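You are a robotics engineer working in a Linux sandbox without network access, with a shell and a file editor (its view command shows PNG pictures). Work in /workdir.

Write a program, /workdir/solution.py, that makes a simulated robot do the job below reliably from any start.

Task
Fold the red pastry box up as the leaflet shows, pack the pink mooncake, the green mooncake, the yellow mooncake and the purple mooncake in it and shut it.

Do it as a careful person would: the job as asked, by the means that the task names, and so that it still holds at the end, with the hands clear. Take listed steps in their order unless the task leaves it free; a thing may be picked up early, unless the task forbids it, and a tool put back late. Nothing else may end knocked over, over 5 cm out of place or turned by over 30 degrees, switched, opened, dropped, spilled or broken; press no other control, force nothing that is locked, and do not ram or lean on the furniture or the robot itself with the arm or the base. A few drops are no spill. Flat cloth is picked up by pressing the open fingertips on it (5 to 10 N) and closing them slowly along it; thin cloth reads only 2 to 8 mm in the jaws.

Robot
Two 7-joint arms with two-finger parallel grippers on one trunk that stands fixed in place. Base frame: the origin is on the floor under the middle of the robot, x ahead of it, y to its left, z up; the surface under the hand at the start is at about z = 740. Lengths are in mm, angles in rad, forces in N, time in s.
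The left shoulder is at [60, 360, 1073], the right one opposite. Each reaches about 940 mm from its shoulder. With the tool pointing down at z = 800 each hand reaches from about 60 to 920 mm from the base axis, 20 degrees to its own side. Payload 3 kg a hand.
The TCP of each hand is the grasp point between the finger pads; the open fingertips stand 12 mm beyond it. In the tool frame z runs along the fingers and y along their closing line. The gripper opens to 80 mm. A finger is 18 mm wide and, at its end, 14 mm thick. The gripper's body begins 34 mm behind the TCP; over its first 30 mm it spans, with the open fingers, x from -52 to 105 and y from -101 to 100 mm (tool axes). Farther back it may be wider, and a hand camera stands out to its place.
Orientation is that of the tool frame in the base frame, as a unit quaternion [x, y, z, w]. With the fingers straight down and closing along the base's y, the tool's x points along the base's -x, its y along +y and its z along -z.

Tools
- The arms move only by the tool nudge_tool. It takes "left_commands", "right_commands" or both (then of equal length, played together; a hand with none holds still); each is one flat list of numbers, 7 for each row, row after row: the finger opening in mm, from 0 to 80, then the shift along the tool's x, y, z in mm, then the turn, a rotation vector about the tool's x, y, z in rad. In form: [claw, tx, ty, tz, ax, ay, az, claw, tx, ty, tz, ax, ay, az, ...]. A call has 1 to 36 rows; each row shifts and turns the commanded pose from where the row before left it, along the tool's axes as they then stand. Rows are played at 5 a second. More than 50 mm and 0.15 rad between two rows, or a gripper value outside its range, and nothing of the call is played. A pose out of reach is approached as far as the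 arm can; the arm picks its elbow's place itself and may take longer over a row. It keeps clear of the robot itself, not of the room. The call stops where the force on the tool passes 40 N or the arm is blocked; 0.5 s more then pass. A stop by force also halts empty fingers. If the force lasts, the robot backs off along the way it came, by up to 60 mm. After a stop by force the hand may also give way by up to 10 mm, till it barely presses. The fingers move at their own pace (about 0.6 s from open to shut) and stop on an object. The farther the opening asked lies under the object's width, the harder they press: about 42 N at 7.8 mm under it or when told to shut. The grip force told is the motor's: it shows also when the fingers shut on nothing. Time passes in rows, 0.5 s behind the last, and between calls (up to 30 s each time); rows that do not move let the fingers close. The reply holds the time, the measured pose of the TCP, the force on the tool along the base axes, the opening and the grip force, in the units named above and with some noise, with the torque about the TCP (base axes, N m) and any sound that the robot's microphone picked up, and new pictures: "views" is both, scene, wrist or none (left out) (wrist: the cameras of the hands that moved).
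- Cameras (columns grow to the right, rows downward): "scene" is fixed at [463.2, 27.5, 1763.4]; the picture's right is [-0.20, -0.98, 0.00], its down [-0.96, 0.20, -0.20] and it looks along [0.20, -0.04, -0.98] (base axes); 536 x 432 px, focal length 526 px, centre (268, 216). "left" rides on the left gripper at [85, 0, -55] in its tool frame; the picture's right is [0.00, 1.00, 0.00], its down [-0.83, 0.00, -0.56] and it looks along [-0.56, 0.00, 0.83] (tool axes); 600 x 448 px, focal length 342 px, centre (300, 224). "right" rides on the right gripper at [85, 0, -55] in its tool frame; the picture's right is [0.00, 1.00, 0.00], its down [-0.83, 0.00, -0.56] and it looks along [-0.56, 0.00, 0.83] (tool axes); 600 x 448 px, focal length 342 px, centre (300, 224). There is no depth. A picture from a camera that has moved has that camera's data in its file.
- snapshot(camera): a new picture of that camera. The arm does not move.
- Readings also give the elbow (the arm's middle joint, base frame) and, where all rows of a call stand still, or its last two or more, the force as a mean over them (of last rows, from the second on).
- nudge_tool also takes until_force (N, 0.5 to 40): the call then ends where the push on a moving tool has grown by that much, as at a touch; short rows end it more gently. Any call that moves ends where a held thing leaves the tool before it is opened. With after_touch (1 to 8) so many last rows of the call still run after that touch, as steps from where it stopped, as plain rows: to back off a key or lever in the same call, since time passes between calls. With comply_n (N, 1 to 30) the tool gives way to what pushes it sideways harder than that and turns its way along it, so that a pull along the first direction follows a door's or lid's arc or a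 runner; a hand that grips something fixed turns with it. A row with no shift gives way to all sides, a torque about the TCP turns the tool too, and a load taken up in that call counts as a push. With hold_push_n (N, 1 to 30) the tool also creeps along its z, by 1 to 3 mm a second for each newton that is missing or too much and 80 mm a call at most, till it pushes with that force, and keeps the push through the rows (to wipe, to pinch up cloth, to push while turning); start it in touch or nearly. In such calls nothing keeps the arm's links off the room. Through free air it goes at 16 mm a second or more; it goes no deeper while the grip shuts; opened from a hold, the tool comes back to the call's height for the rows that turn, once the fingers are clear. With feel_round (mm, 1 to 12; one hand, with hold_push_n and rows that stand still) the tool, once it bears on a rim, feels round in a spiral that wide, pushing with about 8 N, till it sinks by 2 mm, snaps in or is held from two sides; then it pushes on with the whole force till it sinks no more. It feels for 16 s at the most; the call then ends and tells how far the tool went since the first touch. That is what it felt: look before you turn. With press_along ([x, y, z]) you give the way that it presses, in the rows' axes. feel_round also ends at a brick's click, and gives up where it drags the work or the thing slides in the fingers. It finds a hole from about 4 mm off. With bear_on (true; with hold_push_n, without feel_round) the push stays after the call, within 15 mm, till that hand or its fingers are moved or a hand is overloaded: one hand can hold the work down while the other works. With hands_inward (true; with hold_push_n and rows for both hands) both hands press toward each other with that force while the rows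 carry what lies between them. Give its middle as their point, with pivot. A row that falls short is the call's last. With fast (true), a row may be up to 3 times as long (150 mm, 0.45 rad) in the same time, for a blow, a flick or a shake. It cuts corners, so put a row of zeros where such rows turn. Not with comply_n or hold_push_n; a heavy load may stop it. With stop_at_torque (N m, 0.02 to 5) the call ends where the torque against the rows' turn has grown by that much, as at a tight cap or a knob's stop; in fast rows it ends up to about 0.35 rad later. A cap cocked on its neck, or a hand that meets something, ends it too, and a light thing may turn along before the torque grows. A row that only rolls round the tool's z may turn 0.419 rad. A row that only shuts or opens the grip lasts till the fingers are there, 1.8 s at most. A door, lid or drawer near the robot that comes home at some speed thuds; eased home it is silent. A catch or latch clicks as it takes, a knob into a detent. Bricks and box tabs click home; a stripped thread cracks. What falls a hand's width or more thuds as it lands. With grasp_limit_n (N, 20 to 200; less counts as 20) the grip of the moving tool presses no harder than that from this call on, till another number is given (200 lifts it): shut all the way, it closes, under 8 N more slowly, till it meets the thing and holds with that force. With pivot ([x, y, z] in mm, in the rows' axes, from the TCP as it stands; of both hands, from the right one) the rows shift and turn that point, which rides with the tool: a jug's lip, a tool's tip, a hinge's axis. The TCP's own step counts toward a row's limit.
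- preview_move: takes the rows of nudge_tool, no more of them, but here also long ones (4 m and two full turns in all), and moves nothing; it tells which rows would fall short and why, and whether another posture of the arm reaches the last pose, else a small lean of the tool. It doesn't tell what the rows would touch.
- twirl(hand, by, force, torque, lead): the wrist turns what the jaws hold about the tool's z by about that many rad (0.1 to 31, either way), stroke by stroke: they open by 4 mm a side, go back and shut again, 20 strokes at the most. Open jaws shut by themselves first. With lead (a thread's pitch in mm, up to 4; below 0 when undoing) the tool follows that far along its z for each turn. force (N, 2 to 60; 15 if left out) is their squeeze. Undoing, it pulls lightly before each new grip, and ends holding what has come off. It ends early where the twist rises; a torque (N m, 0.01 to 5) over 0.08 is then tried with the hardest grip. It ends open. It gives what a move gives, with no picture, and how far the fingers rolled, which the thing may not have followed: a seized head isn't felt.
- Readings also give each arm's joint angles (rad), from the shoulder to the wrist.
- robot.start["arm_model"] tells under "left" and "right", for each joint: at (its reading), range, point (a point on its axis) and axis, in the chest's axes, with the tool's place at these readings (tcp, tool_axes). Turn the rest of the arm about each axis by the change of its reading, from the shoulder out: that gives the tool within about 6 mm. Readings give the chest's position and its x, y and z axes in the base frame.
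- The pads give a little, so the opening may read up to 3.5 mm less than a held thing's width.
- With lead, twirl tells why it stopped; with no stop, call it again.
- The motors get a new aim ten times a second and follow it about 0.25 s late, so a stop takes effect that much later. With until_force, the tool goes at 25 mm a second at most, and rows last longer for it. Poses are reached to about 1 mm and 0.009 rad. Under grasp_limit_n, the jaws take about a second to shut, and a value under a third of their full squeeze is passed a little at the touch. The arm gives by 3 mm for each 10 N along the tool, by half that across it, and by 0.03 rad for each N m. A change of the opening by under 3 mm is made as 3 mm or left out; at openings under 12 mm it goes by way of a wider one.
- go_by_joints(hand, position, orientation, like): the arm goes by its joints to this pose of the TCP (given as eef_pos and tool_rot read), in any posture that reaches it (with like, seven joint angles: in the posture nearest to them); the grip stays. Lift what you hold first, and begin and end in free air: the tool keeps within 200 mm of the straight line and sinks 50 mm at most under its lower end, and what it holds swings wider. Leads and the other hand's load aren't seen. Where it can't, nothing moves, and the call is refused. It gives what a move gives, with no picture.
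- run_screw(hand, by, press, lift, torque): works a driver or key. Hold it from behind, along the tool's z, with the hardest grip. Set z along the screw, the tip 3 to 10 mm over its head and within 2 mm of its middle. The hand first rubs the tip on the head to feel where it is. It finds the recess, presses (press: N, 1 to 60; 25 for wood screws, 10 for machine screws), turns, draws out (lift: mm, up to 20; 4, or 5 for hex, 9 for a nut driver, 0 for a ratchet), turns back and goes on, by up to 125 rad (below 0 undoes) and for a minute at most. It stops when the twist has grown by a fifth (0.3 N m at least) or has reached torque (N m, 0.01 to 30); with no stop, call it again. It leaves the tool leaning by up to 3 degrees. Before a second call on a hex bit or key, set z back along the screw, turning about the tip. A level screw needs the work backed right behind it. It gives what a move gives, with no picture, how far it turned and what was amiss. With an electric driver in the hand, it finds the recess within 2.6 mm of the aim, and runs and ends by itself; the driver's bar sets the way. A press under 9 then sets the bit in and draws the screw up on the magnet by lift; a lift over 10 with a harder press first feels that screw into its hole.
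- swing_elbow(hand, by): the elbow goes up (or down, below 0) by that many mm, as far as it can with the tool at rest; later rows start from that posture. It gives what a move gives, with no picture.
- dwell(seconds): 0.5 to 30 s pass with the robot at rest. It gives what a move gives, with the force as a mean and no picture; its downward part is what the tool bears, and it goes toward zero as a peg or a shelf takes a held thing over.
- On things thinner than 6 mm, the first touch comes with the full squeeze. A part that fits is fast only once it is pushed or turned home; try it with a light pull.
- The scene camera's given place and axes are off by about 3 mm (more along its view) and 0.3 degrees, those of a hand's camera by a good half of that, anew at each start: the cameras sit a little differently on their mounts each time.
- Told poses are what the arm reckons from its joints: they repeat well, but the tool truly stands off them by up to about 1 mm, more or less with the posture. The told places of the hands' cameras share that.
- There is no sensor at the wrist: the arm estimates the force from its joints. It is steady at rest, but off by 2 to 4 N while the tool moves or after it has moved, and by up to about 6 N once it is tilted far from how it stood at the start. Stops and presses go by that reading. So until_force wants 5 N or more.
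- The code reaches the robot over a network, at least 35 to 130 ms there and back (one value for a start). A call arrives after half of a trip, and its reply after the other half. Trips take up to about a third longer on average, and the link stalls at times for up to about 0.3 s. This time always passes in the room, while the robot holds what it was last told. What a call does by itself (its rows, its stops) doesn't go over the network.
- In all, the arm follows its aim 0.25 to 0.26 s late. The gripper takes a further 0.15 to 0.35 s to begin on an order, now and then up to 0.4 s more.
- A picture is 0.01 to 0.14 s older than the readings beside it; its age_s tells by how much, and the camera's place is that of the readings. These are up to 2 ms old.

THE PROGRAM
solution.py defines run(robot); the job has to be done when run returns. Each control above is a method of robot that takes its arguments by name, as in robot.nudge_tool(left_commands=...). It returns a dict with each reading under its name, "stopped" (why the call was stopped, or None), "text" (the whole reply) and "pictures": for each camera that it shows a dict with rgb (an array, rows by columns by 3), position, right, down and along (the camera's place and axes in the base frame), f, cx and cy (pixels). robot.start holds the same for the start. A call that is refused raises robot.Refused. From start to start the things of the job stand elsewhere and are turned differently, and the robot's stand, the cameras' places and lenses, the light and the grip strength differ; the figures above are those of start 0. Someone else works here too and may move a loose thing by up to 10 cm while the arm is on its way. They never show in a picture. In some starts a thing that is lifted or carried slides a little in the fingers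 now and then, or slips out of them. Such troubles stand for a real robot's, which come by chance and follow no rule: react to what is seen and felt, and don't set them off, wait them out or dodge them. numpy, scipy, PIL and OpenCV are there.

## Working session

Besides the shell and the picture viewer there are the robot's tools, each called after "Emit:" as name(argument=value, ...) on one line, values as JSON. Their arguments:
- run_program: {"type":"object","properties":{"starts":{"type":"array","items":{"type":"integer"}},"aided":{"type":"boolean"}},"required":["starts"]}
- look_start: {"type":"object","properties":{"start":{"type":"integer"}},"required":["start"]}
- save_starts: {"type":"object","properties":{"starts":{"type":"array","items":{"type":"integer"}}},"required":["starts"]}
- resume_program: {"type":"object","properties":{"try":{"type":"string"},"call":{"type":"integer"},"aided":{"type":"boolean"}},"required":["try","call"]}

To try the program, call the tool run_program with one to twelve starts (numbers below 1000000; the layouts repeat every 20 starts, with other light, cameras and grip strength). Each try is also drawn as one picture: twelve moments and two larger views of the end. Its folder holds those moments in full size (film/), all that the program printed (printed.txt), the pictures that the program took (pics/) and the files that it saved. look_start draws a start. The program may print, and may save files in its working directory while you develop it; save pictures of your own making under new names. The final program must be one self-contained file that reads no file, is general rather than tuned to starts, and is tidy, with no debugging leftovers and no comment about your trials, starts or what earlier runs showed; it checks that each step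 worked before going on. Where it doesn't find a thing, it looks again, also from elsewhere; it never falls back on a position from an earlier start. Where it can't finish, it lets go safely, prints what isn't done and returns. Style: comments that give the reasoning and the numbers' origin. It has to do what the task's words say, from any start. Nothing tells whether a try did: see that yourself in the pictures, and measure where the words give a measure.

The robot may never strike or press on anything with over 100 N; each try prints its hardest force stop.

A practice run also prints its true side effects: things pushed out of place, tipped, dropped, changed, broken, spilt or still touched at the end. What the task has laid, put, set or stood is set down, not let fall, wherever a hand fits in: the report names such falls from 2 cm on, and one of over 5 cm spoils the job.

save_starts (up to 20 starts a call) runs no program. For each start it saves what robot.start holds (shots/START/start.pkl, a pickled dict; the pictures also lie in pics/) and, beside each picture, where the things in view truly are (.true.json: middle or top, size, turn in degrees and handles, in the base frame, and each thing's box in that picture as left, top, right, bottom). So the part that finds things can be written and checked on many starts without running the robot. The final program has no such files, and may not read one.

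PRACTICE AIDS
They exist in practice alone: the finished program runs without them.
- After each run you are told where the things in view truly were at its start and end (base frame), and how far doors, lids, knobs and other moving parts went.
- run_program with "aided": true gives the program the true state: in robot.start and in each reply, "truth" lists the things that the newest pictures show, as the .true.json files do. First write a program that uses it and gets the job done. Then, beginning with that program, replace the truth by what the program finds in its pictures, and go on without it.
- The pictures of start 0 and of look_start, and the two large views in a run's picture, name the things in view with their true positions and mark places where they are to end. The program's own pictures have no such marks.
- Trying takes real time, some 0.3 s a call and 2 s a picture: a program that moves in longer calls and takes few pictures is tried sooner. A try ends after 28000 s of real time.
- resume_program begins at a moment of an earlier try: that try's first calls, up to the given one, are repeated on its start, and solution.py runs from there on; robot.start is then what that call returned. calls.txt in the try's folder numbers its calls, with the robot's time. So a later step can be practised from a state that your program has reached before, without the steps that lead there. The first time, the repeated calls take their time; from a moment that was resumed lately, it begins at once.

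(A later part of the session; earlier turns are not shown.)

Emit:
run_program(starts=[209,200,206,213,214,219,203,211,215,218])

```text
start 209: the program ran to its end; ended at 996 s after 559 calls; force stops 0; side effects: none; picture: runs/100_start209/film.png
truly, at the start (base frame, mm): red pastry box middle [562.0, 203.0, 750.0], turned -179.0 degrees; pink mooncake middle [457.0, 459.0, 760.0], turned 132.0 degrees; red pastry box inside top [562.0, 201.0, 752.0], turned -179.0 degrees; green mooncake middle [543.0, -248.0, 760.0], turned -122.0 degrees; yellow mooncake middle [664.0, 446.0, 760.0], turned -27.0 degrees; purple mooncake middle [618.0, -170.0, 760.0], turned -161.0 degrees; red pastry box lid flap middle [565.0, -106.0, 750.0], turned to 0.0 degrees (shut 90.0, open 0.0); red pastry box right front ear middle [458.0, 310.0, 750.0], turned to -0.0 degrees (shut 90.0, open 0.0); red pastry box lid middle [564.0, -8.0, 750.0], turned to 0.0 degrees (shut 90.0, open 0.0); red pastry box right lid wing middle [471.0, -12.0, 750.0], turned to 0.0 degrees (shut 90.0, open 0.0); red pastry box inner wall middle [560.0, 371.0, 750.0], turned to 0.0 degrees (shut 90.0, open 0.0); red pastry box wall top middle [560.0, 341.0, 750.0], turned to -0.0 degrees (shut 90.0, open 0.0); red pastry box front wall middle [561.0, 311.0, 750.0], turned to -0.0 degrees (shut 90.0, open 0.0); red pastry box left lid wing middle [656.0, -11.0, 750.0], turned to 0.0 degrees (shut 90.0, open 0.0); red pastry box right side middle [459.0, 202.0, 750.0], turned to -0.0 degrees (shut 90.0, open 0.0); red pastry box back wall middle [563.0, 95.0, 750.0], turned to -0.0 degrees (shut 90.0, open 0.0)
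truly, at the end (base frame, mm): red pastry box wall top middle [499.0, 304.0, 804.0], turned to 90.3 degrees (shut 90.0, open 0.0); red pastry box lid flap middle [499.0, 295.0, 780.0], turned to 87.0 degrees (shut 90.0, open 0.0); red pastry box front wall middle [499.0, 307.0, 777.0], turned to 89.5 degrees (shut 90.0, open 0.0); red pastry box inner wall middle [499.0, 300.0, 777.0], turned to 89.0 degrees (shut 90.0, open 0.0); red pastry box lid middle [497.0, 218.0, 803.0], turned to 92.8 degrees (shut 90.0, open 0.0); red pastry box right lid wing middle [425.0, 223.0, 782.0], turned to 90.0 degrees (shut 90.0, open 0.0); red pastry box right side middle [420.0, 227.0, 777.0], turned to 90.1 degrees (shut 90.0, open 0.0); red pastry box left lid wing middle [567.0, 220.0, 782.0], turned to 96.0 degrees (shut 90.0, open 0.0); red pastry box left side middle [573.0, 223.0, 777.0], turned to 91.4 degrees (shut 90.0, open 0.0); red pastry box back wall middle [495.0, 142.0, 777.0], turned to 87.9 degrees (shut 90.0, open 0.0); maple pastry board middle [563.0, 109.0, 744.0], turned -89.0 degrees; pastry box leaflet middle [880.0, 162.0, 873.0], turned -99.0 degrees
truly, parts that move: red pastry box lid flap turns from 90 (shut) to 0 (open) degrees: 0 at the start, -0.1 to 127.7 on the way, 87 at the end; red pastry box right front ear turns from 90 (shut) to 0 (open) degrees: -0 at the start, -51.5 to 140.7 on the way, 89.6 at the end; red pastry box lid turns from 90 (shut) to 0 (open) degrees: 0 at the start, -4.3 to 92.8 on the way, 92.8 at the end; red pastry box right lid wing turns from 90 (shut) to 0 (open) degrees: 0 at the start, 0 to 162.2 on the way, 90 at the end; red pastry box inner wall turns from 90 (shut) to 0 (open) degrees: 0 at the start,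 0 to 109.8 on the way, 89 at the end; red pastry box wall top turns from 90 (shut) to 0 (open) degrees: -0 at the start, -0.1 to 97.8 on the way, 90.3 at the end; red pastry box front wall turns from 90 (shut) to 0 (open) degrees: -0 at the start, -0.8 to 90.6 on the way, 89.5 at the end; red pastry box left lid wing turns from 90 (shut) to 0 (open) degrees: 0 at the start, 0 to 164.2 on the way, 96 at the end
The box is folded, packed and shut.

start 200: the program ran to its end; ended at 1065 s after 604 calls; force stops 0; side effects: none; picture: runs/100_start200/film.png
truly, at the start (base frame, mm): red pastry box middle [637.0, -46.0, 750.0], turned -17.0 degrees; pink mooncake middle [537.0, 374.0, 760.0], turned -48.0 degrees; red pastry box inside top [637.0, -44.0, 752.0], turned -17.0 degrees; green mooncake middle [658.0, -292.0, 760.0], turned 19.0 degrees; yellow mooncake middle [760.0, 357.0, 760.0], turned -165.0 degrees; purple mooncake middle [766.0, -270.0, 760.0], turned 64.0 degrees; red pastry box inner wall middle [588.0, -206.0, 750.0], turned to 0.0 degrees (shut 90.0, open 0.0); red pastry box wall top middle [597.0, -178.0, 750.0], turned to -0.0 degrees (shut 90.0, open 0.0); red pastry box front wall middle [605.0, -149.0, 750.0], turned to -0.0 degrees (shut 90.0, open 0.0); red pastry box right front ear middle [704.0, -178.0, 750.0], turned to -0.0 degrees (shut 90.0, open 0.0); red pastry box left front ear middle [507.0, -119.0, 750.0], turned to -0.0 degrees (shut 90.0, open 0.0); red pastry box right side middle [736.0, -75.0, 750.0], turned to -0.0 degrees (shut 90.0, open 0.0); red pastry box left lid wing middle [610.0, 187.0, 750.0], turned to 0.0 degrees (shut 90.0, open 0.0); red pastry box left back ear middle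 [569.0, 87.0, 750.0], turned to 0.0 degrees (shut 90.0, open 0.0); red pastry box left side middle [538.0, -16.0, 750.0], turned to -0.0 degrees (shut 90.0, open 0.0); red pastry box lid middle [698.0, 157.0, 750.0], turned to 0.0 degrees (shut 90.0, open 0.0)
truly, at the end (base frame, mm): red pastry box middle [578.0, -114.0, 750.0], turned 3.0 degrees; red pastry box wall top middle [582.0, -193.0, 804.0], turned to 89.5 degrees (shut 90.0, open 0.0); red pastry box front wall middle [582.0, -196.0, 777.0], turned to 89.5 degrees (shut 90.0, open 0.0); red pastry box inner wall middle [582.0, -189.0, 777.0], turned to 89.7 degrees (shut 90.0, open 0.0); red pastry box lid flap middle [581.0, -184.0, 775.0], turned to 85.2 degrees (shut 90.0, open 0.0); red pastry box lid middle [578.0, -107.0, 800.0], turned to 94.6 degrees (shut 90.0, open 0.0); red pastry box left lid wing middle [506.0, -113.0, 780.0], turned to 90.2 degrees (shut 90.0, open 0.0); red pastry box left side middle [502.0, -118.0, 777.0], turned to 90.0 degrees (shut 90.0, open 0.0); red pastry box right lid wing middle [648.0, -106.0, 780.0], turned to 95.3 degrees (shut 90.0, open 0.0); red pastry box right side middle [654.0, -111.0, 777.0], turned to 91.3 degrees (shut 90.0, open 0.0); red pastry box back wall middle [575.0, -32.0, 777.0], turned to 87.8 degrees (shut 90.0, open 0.0); maple pastry board middle [653.0, 8.0, 744.0], turned -88.0 degrees
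truly, parts that move: red pastry box inner wall turns from 90 (shut) to 0 (open) degrees: 0 at the start, 0 to 110.4 on the way, 89.7 at the end; red pastry box wall top turns from 90 (shut) to 0 (open) degrees: -0 at the start, -0 to 97.1 on the way, 89.5 at the end; red pastry box front wall turns from 90 (shut) to 0 (open) degrees: -0 at the start, -1.1 to 90.7 on the way, 89.5 at the end; red pastry box right front ear turns from 90 (shut) to 0 (open) degrees: -0 at the start, -12 to 143.7 on the way, 89.6 at the end; red pastry box left front ear turns from 90 (shut) to 0 (open) degrees: -0 at the start, -45.4 to 143.8 on the way, 89.6 at the end; red pastry box right side turns from 90 (shut) to 0 (open) degrees: -0 at the start, -0 to 149.1 on the way, 91.3 at the end; red pastry box left lid wing turns from 90 (shut) to 0 (open) degrees: 0 at the start, 0 to 162.3 on the way, 90.2 at the end; red pastry box left back ear turns from 90 (shut) to 0 (open) degrees: 0 at the start, -45.7 to 161.5 on the way, 90.3 at the end
packing the yellow mooncake: the yellow mooncake has moved
The box is folded, packed and shut.

start 206: the program ran to its end; ended at 1016 s after 579 calls; force stops 0; side effects: none; picture: runs/100_start206/film.png
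truly, at the start (base frame, mm): red pastry box middle [691.0, -56.0, 750.0], turned 7.0 degrees; pink mooncake middle [630.0, 320.0, 760.0], turned 18.0 degrees; red pastry box inside top [690.0, -54.0, 752.0], turned 7.0 degrees; green mooncake middle [654.0, -318.0, 760.0], turned -150.0 degrees; yellow mooncake middle [797.0, 311.0, 760.0], turned -126.0 degrees; purple mooncake middle [778.0, -303.0, 760.0], turned -68.0 degrees; red pastry box left lid wing middle [572.0, 145.0, 750.0], turned to 0.0 degrees (shut 90.0, open 0.0); red pastry box left front ear middle [602.0, -176.0, 750.0], turned to -0.0 degrees (shut 90.0, open 0.0); red pastry box left back ear middle [575.0, 38.0, 750.0], turned to 0.0 degrees (shut 90.0, open 0.0); red pastry box lid middle [664.0, 154.0, 750.0], turned to 0.0 degrees (shut 90.0, open 0.0); red pastry box lid flap middle [652.0, 251.0, 750.0], turned to 0.0 degrees (shut 90.0, open 0.0); red pastry box inner wall middle [712.0, -222.0, 750.0], turned to 0.0 degrees (shut 90.0, open 0.0); red pastry box wall top middle [708.0, -193.0, 750.0], turned to -0.0 degrees (shut 90.0, open 0.0); red pastry box back wall middle [677.0, 51.0, 750.0], turned to -0.0 degrees (shut 90.0, open 0.0); red pastry box left side middle [588.0, -69.0, 750.0], turned to -0.0 degrees (shut 90.0, open 0.0); red pastry box front wall middle [704.0, -163.0, 750.0], turned to -0.0 degrees (shut 90.0, open 0.0)
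truly, at the end (base frame, mm): red pastry box middle [582.0, -155.0, 750.0], turned -1.0 degrees; red pastry box wall top middle [580.0, -233.0, 804.0], turned to 89.4 degrees (shut 90.0, open 0.0); red pastry box lid flap middle [581.0, -225.0, 779.0], turned to 86.7 degrees (shut 90.0, open 0.0); red pastry box front wall middle [580.0, -237.0, 777.0], turned to 89.5 degrees (shut 90.0, open 0.0); red pastry box inner wall middle [580.0, -229.0, 777.0], turned to 89.8 degrees (shut 90.0, open 0.0); red pastry box lid middle [582.0, -148.0, 802.0], turned to 93.1 degrees (shut 90.0, open 0.0); red pastry box left lid wing middle [510.0, -149.0, 782.0], turned to 90.2 degrees (shut 90.0, open 0.0); red pastry box left side middle [505.0, -153.0, 777.0], turned to 89.9 degrees (shut 90.0, open 0.0); red pastry box right lid wing middle [652.0, -152.0, 782.0], turned to 95.0 degrees (shut 90.0, open 0.0); red pastry box right side middle [658.0, -156.0, 777.0], turned to 91.4 degrees (shut 90.0, open 0.0); red pastry box back wall middle [583.0, -72.0, 777.0], turned to 87.9 degrees (shut 90.0, open 0.0); maple pastry board middle [671.0, 10.0, 744.0], turned -91.0 degrees; pastry box leaflet middle [998.0, 138.0, 873.0], turned -99.0 degrees
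truly, parts that move: red pastry box left lid wing turns from 90 (shut) to 0 (open) degrees: 0 at the start, 0 to 162.5 on the way, 90.2 at the end; red pastry box left front ear turns from 90 (shut) to 0 (open) degrees: -0 at the start, -57.2 to 143.6 on the way, 89.6 at the end; red pastry box left back ear turns from 90 (shut) to 0 (open) degrees: 0 at the start, -57.5 to 161.1 on the way, 91.8 at the end; red pastry box lid turns from 90 (shut) to 0 (open) degrees: 0 at the start, -8.6 to 93.1 on the way, 93.1 at the end; red pastry box lid flap turns from 90 (shut) to 0 (open) degrees: 0 at the start, -0.1 to 127.8 on the way, 86.7 at the end; red pastry box inner wall turns from 90 (shut) to 0 (open) degrees: 0 at the start, 0 to 111.1 on the way, 89.8 at the end; red pastry box wall top turns from 90 (shut) to 0 (open) degrees: -0 at the start, -0.1 to 97.4 on the way, 89.4 at the end; red pastry box back wall turns from 90 (shut) to 0 (open) degrees: -0 at the start, -3.8 to 90.6 on the way, 87.9 at the end
The box is folded, packed and shut.

start 213: the program ran to its end; ended at 920 s after 533 calls; force stops 0; side effects: none; picture: runs/100_start213/film.png
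truly, at the start (base frame, mm): red pastry box middle [511.0, 96.0, 750.0], turned 169.0 degrees; pink mooncake middle [395.0, 320.0, 760.0], turned -162.0 degrees; red pastry box inside top [511.0, 95.0, 752.0], turned 169.0 degrees; yellow mooncake middle [662.0, 328.0, 757.0], turned -18.0 degrees; purple mooncake middle [638.0, -425.0, 760.0], turned -75.0 degrees; red pastry box left lid wing middle [559.0, -132.0, 750.0], turned to 0.0 degrees (shut 90.0, open 0.0); red pastry box lid flap middle [450.0, -207.0, 750.0], turned to 0.0 degrees (shut 90.0, open 0.0); red pastry box lid middle [469.0, -111.0, 750.0], turned to 0.0 degrees (shut 90.0, open 0.0); maple pastry board middle [503.0, -51.0, 744.0], turned -88.0 degrees; red pastry box left back ear middle [591.0, -30.0, 750.0], turned to 0.0 degrees (shut 90.0, open 0.0); red pastry box inner wall middle [544.0, 261.0, 750.0], turned to 0.0 degrees (shut 90.0, open 0.0); red pastry box right front ear middle [431.0, 222.0, 750.0], turned to -0.0 degrees (shut 90.0, open 0.0); red pastry box wall top middle [538.0, 232.0, 750.0], turned to 0.0 degrees (shut 90.0, open 0.0); red pastry box right lid wing middle [378.0, -96.0, 750.0], turned to 0.0 degrees (shut 90.0, open 0.0); red pastry box front wall middle [532.0, 202.0, 750.0], turned to -0.0 degrees (shut 90.0, open 0.0); red pastry box back wall middle [490.0, -10.0, 750.0], turned to -0.0 degrees (shut 90.0, open 0.0)
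truly, at the end (base frame, mm): red pastry box middle [521.0, 89.0, 750.0], turned -178.0 degrees; red pastry box wall top middle [518.0, 168.0, 804.0], turned to 89.8 degrees (shut 90.0, open 0.0); red pastry box front wall middle [518.0, 171.0, 777.0], turned to 89.5 degrees (shut 90.0, open 0.0); red pastry box inner wall middle [518.0, 164.0, 777.0], turned to 89.4 degrees (shut 90.0, open 0.0); red pastry box lid flap middle [518.0, 160.0, 776.0], turned to 85.4 degrees (shut 90.0, open 0.0); red pastry box lid middle [521.0, 82.0, 801.0], turned to 94.4 degrees (shut 90.0, open 0.0); red pastry box right lid wing middle [449.0, 82.0, 780.0], turned to 89.9 degrees (shut 90.0, open 0.0); red pastry box right side middle [445.0, 86.0, 777.0], turned to 90.1 degrees (shut 90.0, open 0.0); red pastry box left lid wing middle [591.0, 88.0, 780.0], turned to 95.8 degrees (shut 90.0, open 0.0); red pastry box left side middle [597.0, 92.0, 777.0], turned to 91.4 degrees (shut 90.0, open 0.0); maple pastry board middle [503.0, -52.0, 744.0], turned -88.0 degrees; red pastry box back wall middle [524.0, 7.0, 777.0], turned to 87.8 degrees (shut 90.0, open 0.0); pastry box leaflet middle [845.0, -65.0, 873.0], turned -77.0 degrees
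truly, parts that move: red pastry box left lid wing turns from 90 (shut) to 0 (open) degrees: 0 at the start, 0 to 163.4 on the way, 95.8 at the end; red pastry box lid flap turns from 90 (shut) to 0 (open) degrees: 0 at the start, -0.1 to 129.1 on the way, 85.4 at the end; red pastry box lid turns from 90 (shut) to 0 (open) degrees: 0 at the start, -7.5 to 94.4 on the way, 94.4 at the end; red pastry box left back ear turns from 90 (shut) to 0 (open) degrees: 0 at the start, -32.2 to 160.9 on the way, 89.5 at the end; red pastry box inner wall turns from 90 (shut) to 0 (open) degrees: 0 at the start, 0 to 109.4 on the way, 89.4 at the end; red pastry box right front ear turns from 90 (shut) to 0 (open) degrees: -0 at the start, -53.6 to 143.6 on the way, 89.6 at the end; red pastry box wall top turns from 90 (shut) to 0 (open) degrees: 0 at the start, -0.1 to 97.7 on the way, 89.8 at the end; red pastry box right lid wing turns from 90 (shut) to 0 (open) degrees: 0 at the start, 0 to 163 on the way, 89.9 at the end
The box is folded, packed and shut.

start 214: the program ran to its end; ended at 983 s after 559 calls; force stops 0; side effects: none; picture: runs/100_start214/film.png
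truly, at the start (base frame, mm): red pastry box middle [562.0, 101.0, 750.0], turned 175.0 degrees; pink mooncake middle [486.0, 382.0, 760.0], turned -46.0 degrees; red pastry box inside top [562.0, 100.0, 752.0], turned 175.0 degrees; green mooncake middle [548.0, -315.0, 760.0], turned -94.0 degrees; yellow mooncake middle [709.0, 347.0, 760.0], turned -29.0 degrees; purple mooncake middle [720.0, -279.0, 760.0], turned -105.0 degrees; red pastry box inner wall middle [578.0, 268.0, 750.0], turned to 0.0 degrees (shut 90.0, open 0.0); red pastry box wall top middle [575.0, 239.0, 750.0], turned to -0.0 degrees (shut 90.0, open 0.0); red pastry box lid flap middle [533.0, -207.0, 750.0], turned to 0.0 degrees (shut 90.0, open 0.0); red pastry box left front ear middle [675.0, 199.0, 750.0], turned to -0.0 degrees (shut 90.0, open 0.0); red pastry box front wall middle [572.0, 209.0, 750.0], turned to -0.0 degrees (shut 90.0, open 0.0); red pastry box lid middle [542.0, -109.0, 750.0], turned to 0.0 degrees (shut 90.0, open 0.0); red pastry box right lid wing middle [450.0, -104.0, 750.0], turned to 0.0 degrees (shut 90.0, open 0.0); red pastry box left lid wing middle [634.0, -121.0, 750.0], turned to 0.0 degrees (shut 90.0, open 0.0); red pastry box right front ear middle [469.0, 218.0, 750.0], turned to -0.0 degrees (shut 90.0, open 0.0); red pastry box left side middle [665.0, 92.0, 750.0], turned to -0.0 degrees (shut 90.0, open 0.0)
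truly, at the end (base frame, mm): red pastry box middle [570.0, 132.0, 750.0], turned -173.0 degrees; red pastry box wall top middle [561.0, 210.0, 804.0], turned to 90.2 degrees (shut 90.0, open 0.0); red pastry box front wall middle [560.0, 213.0, 777.0], turned to 89.5 degrees (shut 90.0, open 0.0); red pastry box inner wall middle [561.0, 206.0, 777.0], turned to 89.1 degrees (shut 90.0, open 0.0); red pastry box lid flap middle [562.0, 201.0, 775.0], turned to 85.1 degrees (shut 90.0, open 0.0); red pastry box lid middle [571.0, 125.0, 800.0], turned to 94.7 degrees (shut 90.0, open 0.0); red pastry box right lid wing middle [499.0, 119.0, 780.0], turned to 90.6 degrees (shut 90.0, open 0.0); red pastry box right side middle [494.0, 123.0, 777.0], turned to 90.3 degrees (shut 90.0, open 0.0); red pastry box left lid wing middle [640.0, 135.0, 780.0], turned to 94.2 degrees (shut 90.0, open 0.0); red pastry box left side middle [645.0, 140.0, 777.0], turned to 90.5 degrees (shut 90.0, open 0.0); red pastry box back wall middle [579.0, 50.0, 777.0], turned to 87.8 degrees (shut 90.0, open 0.0); maple pastry board middle [591.0, 20.0, 744.0], turned -89.0 degrees; pastry box leaflet middle [920.0, 23.0, 873.0], turned -86.0 degrees
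truly, parts that move: red pastry box inner wall turns from 90 (shut) to 0 (open) degrees: 0 at the start, 0 to 109.9 on the way, 89.1 at the end; red pastry box wall top turns from 90 (shut) to 0 (open) degrees: -0 at the start, -0 to 97.8 on the way, 90.2 at the end; red pastry box lid flap turns from 90 (shut) to 0 (open) degrees: 0 at the start, -0.1 to 130.7 on the way, 85.1 at the end; red pastry box left front ear turns from 90 (shut) to 0 (open) degrees: -0 at the start, -31 to 144.1 on the way, 89.6 at the end; red pastry box front wall turns from 90 (shut) to 0 (open) degrees: -0 at the start, -1.4 to 90.6 on the way, 89.5 at the end; red pastry box lid turns from 90 (shut) to 0 (open) degrees: 0 at the start, -3.6 to 94.7 on the way, 94.7 at the end; red pastry box right lid wing turns from 90 (shut) to 0 (open) degrees: 0 at the start, 0 to 163.8 on the way, 90.6 at the end; red pastry box left lid wing turns from 90 (shut) to 0 (open) degrees: 0 at the start, 0 to 161 on the way, 94.2 at the end
The box is folded, packed and shut.

start 219: the program ran to its end; ended at 1067 s after 604 calls; force stops 0; side effects: none; picture: runs/100_start219/film.png
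truly, at the start (base frame, mm): red pastry box middle [548.0, 89.0, 750.0], turned 25.0 degrees; pink mooncake middle [488.0, 483.0, 760.0], turned -124.0 degrees; red pastry box inside top [548.0, 91.0, 752.0], turned 25.0 degrees; green mooncake middle [464.0, -190.0, 760.0], turned 136.0 degrees; yellow mooncake middle [685.0, 254.0, 760.0], turned -88.0 degrees; purple mooncake middle [676.0, -165.0, 760.0], turned -101.0 degrees; red pastry box lid middle [460.0, 281.0, 750.0], turned to -0.0 degrees (shut 90.0, open 0.0); red pastry box left lid wing middle [375.0, 245.0, 750.0], turned to 0.0 degrees (shut 90.0, open 0.0); red pastry box lid flap middle [419.0, 370.0, 750.0], turned to 0.0 degrees (shut 90.0, open 0.0); red pastry box right lid wing middle [543.0, 323.0, 750.0], turned to 0.0 degrees (shut 90.0, open 0.0); red pastry box back wall middle [503.0, 187.0, 750.0], turned to -0.0 degrees (shut 90.0, open 0.0); red pastry box left back ear middle [410.0, 144.0, 750.0], turned to 0.0 degrees (shut 90.0, open 0.0); red pastry box right back ear middle [597.0, 230.0, 750.0], turned to 0.0 degrees (shut 90.0, open 0.0); maple pastry board middle [531.0, 104.0, 744.0], turned -89.0 degrees; red pastry box left front ear middle [500.0, -52.0, 750.0], turned to -0.0 degrees (shut 90.0, open 0.0); red pastry box inner wall middle [619.0, -63.0, 750.0], turned to 0.0 degrees (shut 90.0, open 0.0)
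truly, at the end (base frame, mm): red pastry box middle [473.0, -40.0, 750.0], turned 0.0 degrees; red pastry box wall top middle [473.0, -118.0, 804.0], turned to 89.3 degrees (shut 90.0, open 0.0); red pastry box front wall middle [473.0, -122.0, 777.0], turned to 89.5 degrees (shut 90.0, open 0.0); red pastry box inner wall middle [473.0, -115.0, 777.0], turned to 90.0 degrees (shut 90.0, open 0.0); red pastry box lid flap middle [473.0, -110.0, 775.0], turned to 85.1 degrees (shut 90.0, open 0.0); red pastry box lid middle [473.0, -33.0, 800.0], turned to 94.7 degrees (shut 90.0, open 0.0); red pastry box left lid wing middle [401.0, -35.0, 780.0], turned to 90.6 degrees (shut 90.0, open 0.0); red pastry box left side middle [396.0, -40.0, 777.0], turned to 90.3 degrees (shut 90.0, open 0.0); red pastry box right lid wing middle [543.0, -35.0, 780.0], turned to 95.4 degrees (shut 90.0, open 0.0); red pastry box right side middle [549.0, -40.0, 777.0], turned to 91.0 degrees (shut 90.0, open 0.0); red pastry box back wall middle [473.0, 43.0, 777.0], turned to 87.8 degrees (shut 90.0, open 0.0); maple pastry board middle [531.0, 105.0, 744.0], turned -89.0 degrees
truly, parts that move: red pastry box lid turns from 90 (shut) to 0 (open) degrees: -0 at the start, -6 to 94.7 on the way, 94.7 at the end; red pastry box left lid wing turns from 90 (shut) to 0 (open) degrees: 0 at the start, 0 to 163.8 on the way, 90.6 at the end; red pastry box lid flap turns from 90 (shut) to 0 (open) degrees: 0 at the start, -0.1 to 125.7 on the way, 85.1 at the end; red pastry box right lid wing turns from 90 (shut) to 0 (open) degrees: 0 at the start, 0 to 163.7 on the way, 95.4 at the end; red pastry box back wall turns from 90 (shut) to 0 (open) degrees: -0 at the start, -1.5 to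 90.6 on the way, 87.8 at the end; red pastry box left back ear turns from 90 (shut) to 0 (open) degrees: 0 at the start, -54.1 to 161.8 on the way, 89.8 at the end; red pastry box right back ear turns from 90 (shut) to 0 (open) degrees: 0 at the start, -32 to 160.4 on the way, 89.5 at the end; red pastry box left front ear turns from 90 (shut) to 0 (open) degrees: -0 at the start, -53.7 to 144.8 on the way, 89.6 at the end
The box is folded, packed and shut.

start 203: the program ran to its end; ended at 956 s after 545 calls; force stops 0; side effects: none; picture: runs/100_start203/film.png
truly, at the start (base frame, mm): red pastry box middle [587.0, 116.0, 750.0], turned 180.0 degrees; pink mooncake middle [513.0, 362.0, 760.0], turned 149.0 degrees; red pastry box inside top [587.0, 114.0, 752.0], turned 180.0 degrees; green mooncake middle [546.0, -371.0, 757.0], turned -61.0 degrees; yellow mooncake middle [737.0, 293.0, 760.0], turned -5.0 degrees; purple mooncake middle [748.0, -278.0, 759.0], turned -95.0 degrees; red pastry box lid flap middle [585.0, -194.0, 750.0], turned to 0.0 degrees (shut 90.0, open 0.0); red pastry box lid middle [585.0, -95.0, 750.0], turned to 0.0 degrees (shut 90.0, open 0.0); red pastry box left lid wing middle [678.0, -99.0, 750.0], turned to 0.0 degrees (shut 90.0, open 0.0); red pastry box right lid wing middle [493.0, -98.0, 750.0], turned to 0.0 degrees (shut 90.0, open 0.0); red pastry box inner wall middle [588.0, 283.0, 750.0], turned to 0.0 degrees (shut 90.0, open 0.0); red pastry box right front ear middle [484.0, 224.0, 750.0], turned to -0.0 degrees (shut 90.0, open 0.0); red pastry box wall top middle [588.0, 254.0, 750.0], turned to 0.0 degrees (shut 90.0, open 0.0); red pastry box front wall middle [587.0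, 224.0, 750.0], turned to -0.0 degrees (shut 90.0, open 0.0); red pastry box back wall middle [586.0, 8.0, 750.0], turned to -0.0 degrees (shut 90.0, open 0.0); red pastry box left back ear middle [689.0, 8.0, 750.0], turned to 0.0 degrees (shut 90.0, open 0.0)
truly, at the end (base frame, mm): red pastry box wall top middle [572.0, 200.0, 804.0], turned to 90.3 degrees (shut 90.0, open 0.0); red pastry box front wall middle [572.0, 203.0, 777.0], turned to 89.5 degrees (shut 90.0, open 0.0); red pastry box inner wall middle [572.0, 196.0, 777.0], turned to 89.0 degrees (shut 90.0, open 0.0); red pastry box lid flap middle [572.0, 191.0, 777.0], turned to 85.7 degrees (shut 90.0, open 0.0); red pastry box lid middle [573.0, 114.0, 801.0], turned to 94.1 degrees (shut 90.0, open 0.0); red pastry box right lid wing middle [501.0, 116.0, 780.0], turned to 90.6 degrees (shut 90.0, open 0.0); red pastry box right side middle [497.0, 120.0, 777.0], turned to 90.4 degrees (shut 90.0, open 0.0); red pastry box left lid wing middle [643.0, 118.0, 781.0], turned to 94.2 degrees (shut 90.0, open 0.0); red pastry box left side middle [649.0, 122.0, 777.0], turned to 90.4 degrees (shut 90.0, open 0.0); red pastry box back wall middle [574.0, 38.0, 777.0], turned to 87.8 degrees (shut 90.0, open 0.0); maple pastry board middle [587.0, 22.0, 744.0], turned -90.0 degrees; pastry box leaflet middle [934.0, -58.0, 873.0], turned -80.0 degrees
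truly, parts that move: red pastry box lid flap turns from 90 (shut) to 0 (open) degrees: 0 at the start, -0.1 to 130.7 on the way, 85.7 at the end; red pastry box lid turns from 90 (shut) to 0 (open) degrees: 0 at the start, -5.4 to 94.1 on the way, 94.1 at the end; red pastry box left lid wing turns from 90 (shut) to 0 (open) degrees: 0 at the start, 0 to 161 on the way, 94.2 at the end; red pastry box right lid wing turns from 90 (shut) to 0 (open) degrees: 0 at the start, 0 to 162 on the way, 90.6 at the end; red pastry box inner wall turns from 90 (shut) to 0 (open) degrees: 0 at the start, 0 to 109.6 on the way, 89 at the end; red pastry box right front ear turns from 90 (shut) to 0 (open) degrees: -0 at the start, -44.2 to 143.8 on the way, 89.6 at the end; red pastry box wall top turns from 90 (shut) to 0 (open) degrees: 0 at the start, -0.1 to 97.9 on the way, 90.3 at the end; red pastry box front wall turns from 90 (shut) to 0 (open) degrees: -0 at the start, -2.2 to 90.6 on the way, 89.5 at the end
The box is folded, packed and shut.

start 211: the program ran to its end; ended at 1067 s after 585 calls; force stops 0; side effects: purple mooncake was let fall 4 cm into its place; picture: runs/100_start211/film.png
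truly, at the start (base frame, mm): red pastry box middle [592.0, 276.0, 750.0], turned 179.0 degrees; pink mooncake middle [494.0, 531.0, 760.0], turned -163.0 degrees; red pastry box inside top [592.0, 274.0, 752.0], turned 179.0 degrees; green mooncake middle [595.0, -204.0, 759.0], turned 23.0 degrees; yellow mooncake middle [735.0, 465.0, 760.0], turned -164.0 degrees; purple mooncake middle [749.0, -154.0, 759.0], turned 172.0 degrees; red pastry box right front ear middle [490.0, 385.0, 750.0], turned to -0.0 degrees (shut 90.0, open 0.0); red pastry box right side middle [489.0, 277.0, 750.0], turned to -0.0 degrees (shut 90.0, open 0.0); red pastry box lid flap middle [587.0, -34.0, 750.0], turned to 0.0 degrees (shut 90.0, open 0.0); red pastry box right lid wing middle [496.0, 62.0, 750.0], turned to 0.0 degrees (shut 90.0, open 0.0); red pastry box lid middle [588.0, 64.0, 750.0], turned to 0.0 degrees (shut 90.0, open 0.0); red pastry box front wall middle [593.0, 384.0, 750.0], turned to -0.0 degrees (shut 90.0, open 0.0); red pastry box wall top middle [594.0, 414.0, 750.0], turned to 0.0 degrees (shut 90.0, open 0.0); red pastry box right back ear middle [487.0, 170.0, 750.0], turned to 0.0 degrees (shut 90.0, open 0.0); red pastry box inner wall middle [594.0, 443.0, 750.0], turned to 0.0 degrees (shut 90.0, open 0.0); red pastry box left lid wing middle [681.0, 59.0, 750.0], turned to 0.0 degrees (shut 90.0, open 0.0)
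truly, at the end (base frame, mm): red pastry box wall top middle [517.0, 295.0, 804.0], turned to 90.3 degrees (shut 90.0, open 0.0); red pastry box front wall middle [517.0, 298.0, 777.0], turned to 89.5 degrees (shut 90.0, open 0.0); red pastry box inner wall middle [517.0, 291.0, 777.0], turned to 88.9 degrees (shut 90.0, open 0.0); red pastry box lid flap middle [517.0, 286.0, 777.0], turned to 86.0 degrees (shut 90.0, open 0.0); red pastry box lid middle [516.0, 209.0, 801.0], turned to 93.8 degrees (shut 90.0, open 0.0); red pastry box right lid wing middle [444.0, 213.0, 781.0], turned to 90.6 degrees (shut 90.0, open 0.0); red pastry box right side middle [440.0, 217.0, 777.0], turned to 89.9 degrees (shut 90.0, open 0.0); red pastry box left lid wing middle [586.0, 211.0, 781.0], turned to 95.9 degrees (shut 90.0, open 0.0); red pastry box left side middle [592.0, 215.0, 777.0], turned to 91.4 degrees (shut 90.0, open 0.0); red pastry box back wall middle [515.0, 134.0, 777.0], turned to 87.8 degrees (shut 90.0, open 0.0); maple pastry board middle [591.0, 182.0, 744.0], turned -91.0 degrees; pastry box leaflet middle [906.0, 183.0, 873.0], turned -88.0 degrees
truly, parts that move: red pastry box right front ear turns from 90 (shut) to 0 (open) degrees: -0 at the start, -60.4 to 143.3 on the way, 89.6 at the end; red pastry box right side turns from 90 (shut) to 0 (open) degrees: -0 at the start, -0 to 157.7 on the way, 89.9 at the end; red pastry box lid flap turns from 90 (shut) to 0 (open) degrees: 0 at the start, -0.1 to 127.9 on the way, 86 at the end; red pastry box right lid wing turns from 90 (shut) to 0 (open) degrees: 0 at the start, 0 to 161 on the way, 90.6 at the end; red pastry box lid turns from 90 (shut) to 0 (open) degrees: 0 at the start,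 -6.2 to 93.8 on the way, 93.8 at the end; red pastry box front wall turns from 90 (shut) to 0 (open) degrees: -0 at the start, -0.2 to 90.7 on the way, 89.5 at the end; red pastry box wall top turns from 90 (shut) to 0 (open) degrees: 0 at the start, -0.1 to 97.7 on the way, 90.3 at the end; red pastry box right back ear turns from 90 (shut) to 0 (open) degrees: 0 at the start, -60.7 to 160.2 on the way, 90.7 at the end
packing the purple mooncake: the purple mooncake is not in the hand
The box is folded, packed and shut.

start 215: the program ran to its end; ended at 1001 s after 574 calls; force stops 0; side effects: none; picture: runs/100_start215/film.png
truly, at the start (base frame, mm): red pastry box middle [642.0, 33.0, 750.0], turned -180.0 degrees; pink mooncake middle [688.0, 290.0, 760.0], turned -124.0 degrees; red pastry box inside top [642.0, 31.0, 752.0], turned -180.0 degrees; green mooncake middle [683.0, -448.0, 758.0], turned 163.0 degrees; yellow mooncake middle [790.0, 296.0, 760.0], turned -77.0 degrees; purple mooncake middle [765.0, -447.0, 759.0], turned -51.0 degrees; red pastry box inner wall middle [642.0, 200.0, 750.0], turned to 0.0 degrees (shut 90.0, open 0.0); red pastry box wall top middle [642.0, 171.0, 750.0], turned to 0.0 degrees (shut 90.0, open 0.0); red pastry box front wall middle [642.0, 141.0, 750.0], turned to -0.0 degrees (shut 90.0, open 0.0); red pastry box right front ear middle [539.0, 140.0, 750.0], turned to -0.0 degrees (shut 90.0, open 0.0); red pastry box left front ear middle [745.0, 140.0, 750.0], turned to -0.0 degrees (shut 90.0, open 0.0); red pastry box right side middle [539.0, 33.0, 750.0], turned to -0.0 degrees (shut 90.0, open 0.0); red pastry box lid flap middle [642.0, -277.0, 750.0], turned to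 0.0 degrees (shut 90.0, open 0.0); red pastry box left side middle [745.0, 33.0, 750.0], turned to -0.0 degrees (shut 90.0, open 0.0); red pastry box right lid wing middle [550.0, -182.0, 750.0], turned to 0.0 degrees (shut 90.0, open 0.0); red pastry box lid middle [642.0, -178.0, 750.0], turned to 0.0 degrees (shut 90.0, open 0.0)
truly, at the end (base frame, mm): red pastry box wall top middle [562.0, 185.0, 804.0], turned to 89.3 degrees (shut 90.0, open 0.0); red pastry box front wall middle [562.0, 189.0, 777.0], turned to 89.5 degrees (shut 90.0, open 0.0); red pastry box inner wall middle [562.0, 181.0, 777.0], turned to 90.0 degrees (shut 90.0, open 0.0); red pastry box lid flap middle [562.0, 177.0, 777.0], turned to 86.1 degrees (shut 90.0, open 0.0); red pastry box lid middle [564.0, 100.0, 801.0], turned to 93.7 degrees (shut 90.0, open 0.0); red pastry box right lid wing middle [492.0, 101.0, 781.0], turned to 91.0 degrees (shut 90.0, open 0.0); red pastry box right side middle [487.0, 105.0, 777.0], turned to 90.1 degrees (shut 90.0, open 0.0); red pastry box left lid wing middle [633.0, 104.0, 781.0], turned to 96.2 degrees (shut 90.0, open 0.0); red pastry box left side middle [640.0, 108.0, 777.0], turned to 90.5 degrees (shut 90.0, open 0.0); maple pastry board middle [642.0, -61.0, 744.0], turned -90.0 degrees; red pastry box back wall middle [565.0, 24.0, 777.0], turned to 87.9 degrees (shut 90.0, open 0.0); pastry box leaflet middle [944.0, -14.0, 873.0], turned -88.0 degrees
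truly, parts that move: red pastry box inner wall turns from 90 (shut) to 0 (open) degrees: 0 at the start, 0 to 107.7 on the way, 90 at the end; red pastry box wall top turns from 90 (shut) to 0 (open) degrees: 0 at the start, -0.1 to 97.7 on the way, 89.3 at the end; red pastry box front wall turns from 90 (shut) to 0 (open) degrees: -0 at the start, -0.4 to 90.6 on the way, 89.5 at the end; red pastry box right front ear turns from 90 (shut) to 0 (open) degrees: -0 at the start, -39.6 to 144.7 on the way, 89.6 at the end; red pastry box left front ear turns from 90 (shut) to 0 (open) degrees: -0 at the start, -10.6 to 143.5 on the way, 89.6 at the end; red pastry box right side turns from 90 (shut) to 0 (open) degrees: -0 at the start, -0 to 151.8 on the way, 90.1 at the end; red pastry box lid flap turns from 90 (shut) to 0 (open) degrees: 0 at the start, -0.1 to 129.9 on the way, 86.1 at the end; red pastry box left side turns from 90 (shut) to 0 (open) degrees: -0 at the start, -0 to 148.8 on the way, 90.5 at the end
The box is folded, packed and shut.

start 218: the program ran to its end; ended at 1045 s after 573 calls; force stops 0; side effects: none; picture: runs/100_start218/film.png
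truly, at the start (base frame, mm): red pastry box middle [541.0, 82.0, 750.0], turned -180.0 degrees; pink mooncake middle [523.0, 375.0, 758.0], turned 55.0 degrees; red pastry box inside top [541.0, 80.0, 752.0], turned -180.0 degrees; green mooncake middle [510.0, -372.0, 760.0], turned -172.0 degrees; yellow mooncake middle [833.0, 339.0, 751.0], turned -36.0 degrees; purple mooncake middle [651.0, -374.0, 760.0], turned 104.0 degrees; red pastry box lid flap middle [543.0, -227.0, 750.0], turned to 0.0 degrees (shut 90.0, open 0.0); red pastry box lid middle [542.0, -129.0, 750.0], turned to 0.0 degrees (shut 90.0, open 0.0); red pastry box right lid wing middle [450.0, -133.0, 750.0], turned to 0.0 degrees (shut 90.0, open 0.0); red pastry box left lid wing middle [635.0, -132.0, 750.0], turned to 0.0 degrees (shut 90.0, open 0.0); red pastry box inner wall middle [539.0, 250.0, 750.0], turned to 0.0 degrees (shut 90.0, open 0.0); red pastry box left front ear middle [643.0, 190.0, 750.0], turned to -0.0 degrees (shut 90.0, open 0.0); red pastry box back wall middle [542.0, -26.0, 750.0], turned to -0.0 degrees (shut 90.0, open 0.0); red pastry box wall top middle [540.0, 220.0, 750.0], turned to 0.0 degrees (shut 90.0, open 0.0); red pastry box front wall middle [540.0, 190.0, 750.0], turned to -0.0 degrees (shut 90.0, open 0.0); red pastry box right back ear middle [439.0, -26.0, 750.0], turned to 0.0 degrees (shut 90.0, open 0.0)
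truly, at the end (base frame, mm): red pastry box middle [512.0, 118.0, 750.0], turned -179.0 degrees; red pastry box wall top middle [510.0, 196.0, 804.0], turned to 89.3 degrees (shut 90.0, open 0.0); red pastry box front wall middle [510.0, 200.0, 777.0], turned to 89.5 degrees (shut 90.0, open 0.0); red pastry box inner wall middle [510.0, 193.0, 777.0], turned to 89.9 degrees (shut 90.0, open 0.0); red pastry box lid flap middle [510.0, 188.0, 775.0], turned to 85.2 degrees (shut 90.0, open 0.0); red pastry box lid middle [512.0, 111.0, 800.0], turned to 94.6 degrees (shut 90.0, open 0.0); red pastry box right lid wing middle [440.0, 112.0, 780.0], turned to 90.0 degrees (shut 90.0, open 0.0); red pastry box right side middle [435.0, 116.0, 777.0], turned to 90.0 degrees (shut 90.0, open 0.0); red pastry box left lid wing middle [582.0, 115.0, 780.0], turned to 96.1 degrees (shut 90.0, open 0.0); red pastry box left side middle [587.0, 120.0, 777.0], turned to 91.4 degrees (shut 90.0, open 0.0); red pastry box back wall middle [514.0, 35.0, 777.0], turned to 87.9 degrees (shut 90.0, open 0.0); maple pastry board middle [541.0, -12.0, 744.0], turned -90.0 degrees; pastry box leaflet middle [838.0, -80.0, 873.0], turned -89.0 degrees
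truly, parts that move: red pastry box lid flap turns from 90 (shut) to 0 (open) degrees: 0 at the start, -0.1 to 129.3 on the way, 85.2 at the end; red pastry box lid turns from 90 (shut) to 0 (open) degrees: 0 at the start, -6.8 to 94.6 on the way, 94.6 at the end; red pastry box right lid wing turns from 90 (shut) to 0 (open) degrees: 0 at the start, 0 to 163.9 on the way, 90 at the end; red pastry box left lid wing turns from 90 (shut) to 0 (open) degrees: 0 at the start, 0 to 163.9 on the way, 96.1 at the end; red pastry box inner wall turns from 90 (shut) to 0 (open) degrees: 0 at the start, 0 to 109.1 on the way, 89.9 at the end; red pastry box left front ear turns from 90 (shut) to 0 (open) degrees: -0 at the start, -18.1 to 143.2 on the way, 89.6 at the end; red pastry box back wall turns from 90 (shut) to 0 (open) degrees: -0 at the start, -3.4 to 90.6 on the way, 87.9 at the end; red pastry box wall top turns from 90 (shut) to 0 (open) degrees: 0 at the start, -0.1 to 97.8 on the way, 89.3 at the end
The box is folded, packed and shut.
```

View /workdir/runs/100_start211/film.png

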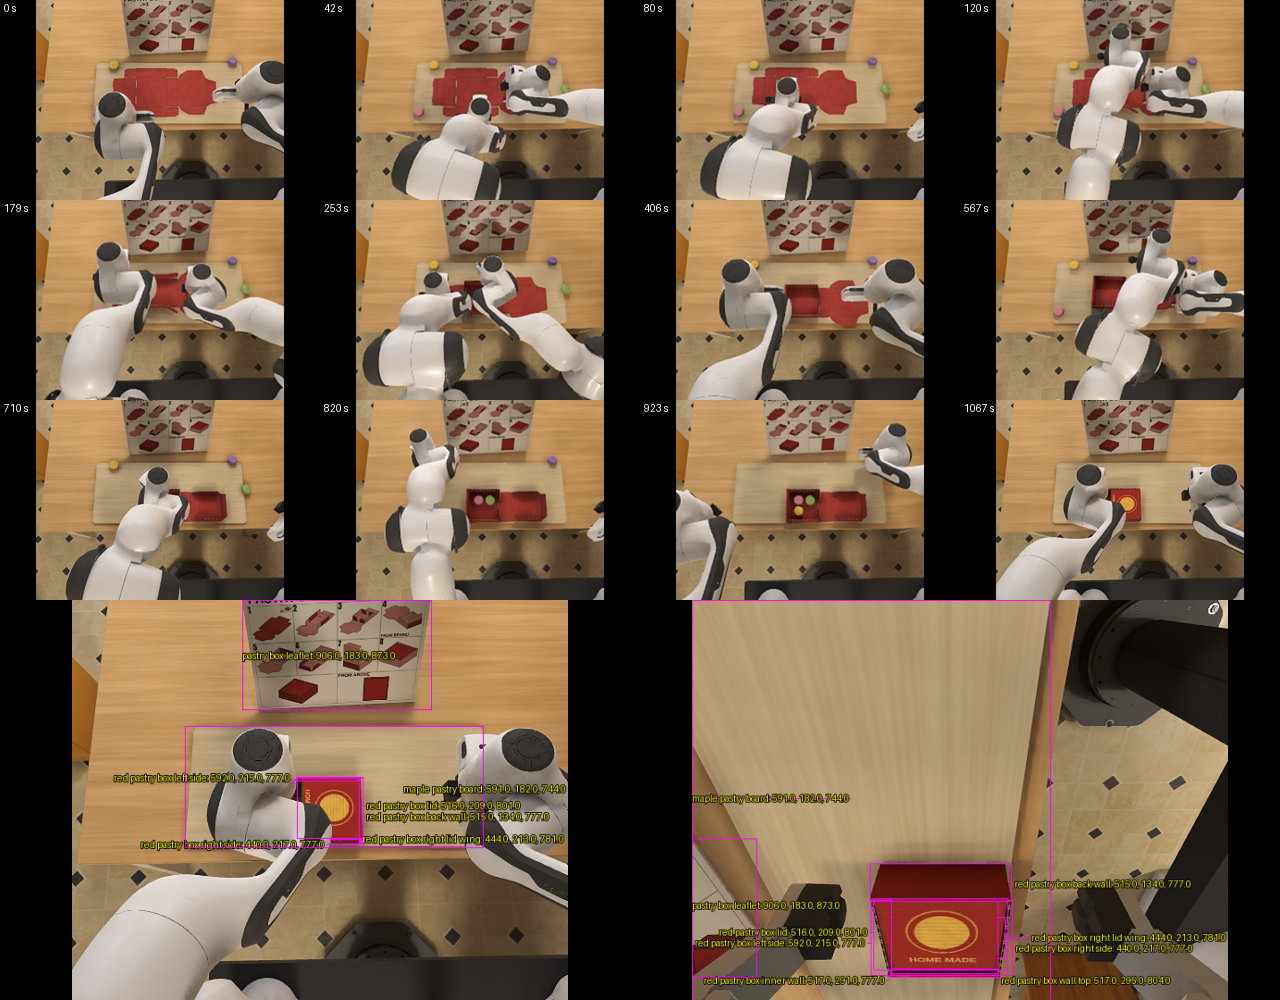

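```bash
cd /workdir; ls runs/100_start211 runs/100_start211/pics | head -20; ls runs/100_start211/pics | grep png | tail -32 | tr '\n' ' '; sed -n '440,530p' runs/100_start211/calls.txt | cut -c1-150
```

```text
runs/100_start211:
calls.txt
film
film.png
pics
printed.txt
solution.py

runs/100_start211/pics:
000_left.json
000_left.png
000_right.json
000_right.png
000_scene.json
000_scene.png
002_scene.json
002_scene.png
003_left.json
003_left.png
004_right.json
404_right.png 406_left.png 407_right.png 410_right.png 412_right.png 446_right.png 448_right.png 449_scene.png 455_left.png 456_right.png 458_left.png 459_right.png 462_left.png 464_left.png 519_left.png 521_left.png 522_scene.png 528_left.png 529_right.png 531_left.png 532_right.png 535_right.png 537_right.png 576_right.png 578_right.png 585_left.png 586_right.png 601_left.png 602_right.png 607_right.png 637_left.png 638_right.png 440 838.9 s nudge_tool
441 840.0 s dwell
442 841.1 s dwell
443 842.3 s dwell
444 843.3 s nudge_tool
445 844.6 s nudge_tool
446 845.7 s dwell
447 846.8 s dwell
448 848.0 s dwell
449 849.2 s nudge_tool
450 850.7 s nudge_tool
451 851.8 s dwell
452 852.9 s dwell
453 854.1 s dwell
454 855.1 s nudge_tool
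455 856.3 s nudge_tool
456 857.5 s dwell
457 858.6 s dwell
458 859.8 s dwell
459 861.0 s nudge_tool
460 862.1 s nudge_tool
461 863.2 s dwell
462 864.3 s dwell
463 865.4 s dwell
464 867.1 s nudge_tool
465 868.2 s dwell
466 869.4 s dwell
467 870.5 s dwell
468 871.9 s nudge_tool
469 872.1 s snapshot
470 875.8 s nudge_tool
471 876.0 s snapshot
472 876.2 s snapshot
473 878.5 s nudge_tool
474 880.0 s nudge_tool
475 881.0 s nudge_tool
476 882.9 s nudge_tool
477 885.9 s nudge_tool
478 886.0 s snapshot
479 886.3 s snapshot
480 889.4 s nudge_tool
481 889.5 s snapshot
482 889.8 s snapshot
483 894.1 s nudge_tool
484 897.8 s nudge_tool
485 897.9 s snapshot
486 900.0 s nudge_tool
487 900.1 s snapshot
488 902.8 s nudge_tool
489 904.0 s nudge_tool
490 905.1 s nudge_tool
491 906.1 s nudge_tool
492 907.2 s nudge_tool
493 908.4 s nudge_tool
494 909.8 s nudge_tool
495 910.8 s nudge_tool
496 912.2 s nudge_tool
497 913.5 s nudge_tool
498 914.6 s nudge_tool
499 916.0 s nudge_tool
500 917.1 s nudge_tool
501 918.1 s nudge_tool
502 919.4 s nudge_tool
503 920.6 s nudge_tool
504 921.7 s nudge_tool
505 922.9 s nudge_tool
506 924.2 s nudge_tool
507 925.4 s dwell
508 926.5 s dwell
509 927.6 s dwell
510 928.7 s nudge_tool
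511 930.7 s nudge_tool
512 931.9 s dwell
513 933.0 s dwell
514 934.1 s dwell
515 935.2 s nudge_tool
516 936.4 s nudge_tool
517 937.5 s dwell
518 938.7 s dwell
519 939.8 s dwell
520 941.5 s nudge_tool
521 942.6 s dwell
522 943.8 s dwell
523 944.9 s dwell
524 946.4 s nudge_tool
525 946.5 s snapshot
526 952.0 s nudge_tool
527 952.2 s snapshot
528 953.9 s nudge_tool
529 954.8 s nudge_tool
530 956.4 s nudge_tool
```

```bash
cd /workdir && python3 - <<'E'
import cv2,numpy as np
d='runs/100_start211/pics/'
ims=[]
for n in ['537_right','576_right','578_right','585_left','586_right','601_left']:
    im=cv2.imread(d+n+'.png')[::-1,::-1].copy(); im=cv2.resize(im,(480,358)); cv2.putText(im,n,(5,18),0,.6,(255,255,0),2); ims.append(im)
cv2.imwrite('v/a.png',np.vstack([np.hstack(ims[:3]),np.hstack(ims[3:])]))
E
sed -n '524,560p' runs/100_start211/calls.txt | tr '\n' ';'
```

```text
524 946.4 s nudge_tool;525 946.5 s snapshot;526 952.0 s nudge_tool;527 952.2 s snapshot;528 953.9 s nudge_tool;529 954.8 s nudge_tool;530 956.4 s nudge_tool;531 958.0 s nudge_tool;532 958.9 s nudge_tool;533 964.4 s nudge_tool;534 964.5 s snapshot;535 964.7 s snapshot;536 971.5 s nudge_tool;537 973.5 s nudge_tool;538 974.9 s nudge_tool;539 977.1 s nudge_tool;540 980.8 s nudge_tool;541 984.4 s dwell;542 985.7 s nudge_tool;543 986.7 s nudge_tool;544 989.2 s nudge_tool;545 990.2 s nudge_tool;546 991.3 s nudge_tool;547 992.9 s nudge_tool;548 997.1 s nudge_tool;549 997.2 s snapshot;550 997.4 s snapshot;551 1003.2 s nudge_tool;552 1004.1 s nudge_tool;553 1005.3 s nudge_tool;554 1006.2 s nudge_tool;555 1006.3 s snapshot;556 1008.5 s nudge_tool;557 1010.9 s nudge_tool;558 1011.8 s nudge_tool;559 1012.6 s nudge_tool;560 1013.5 s nudge_tool;
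```

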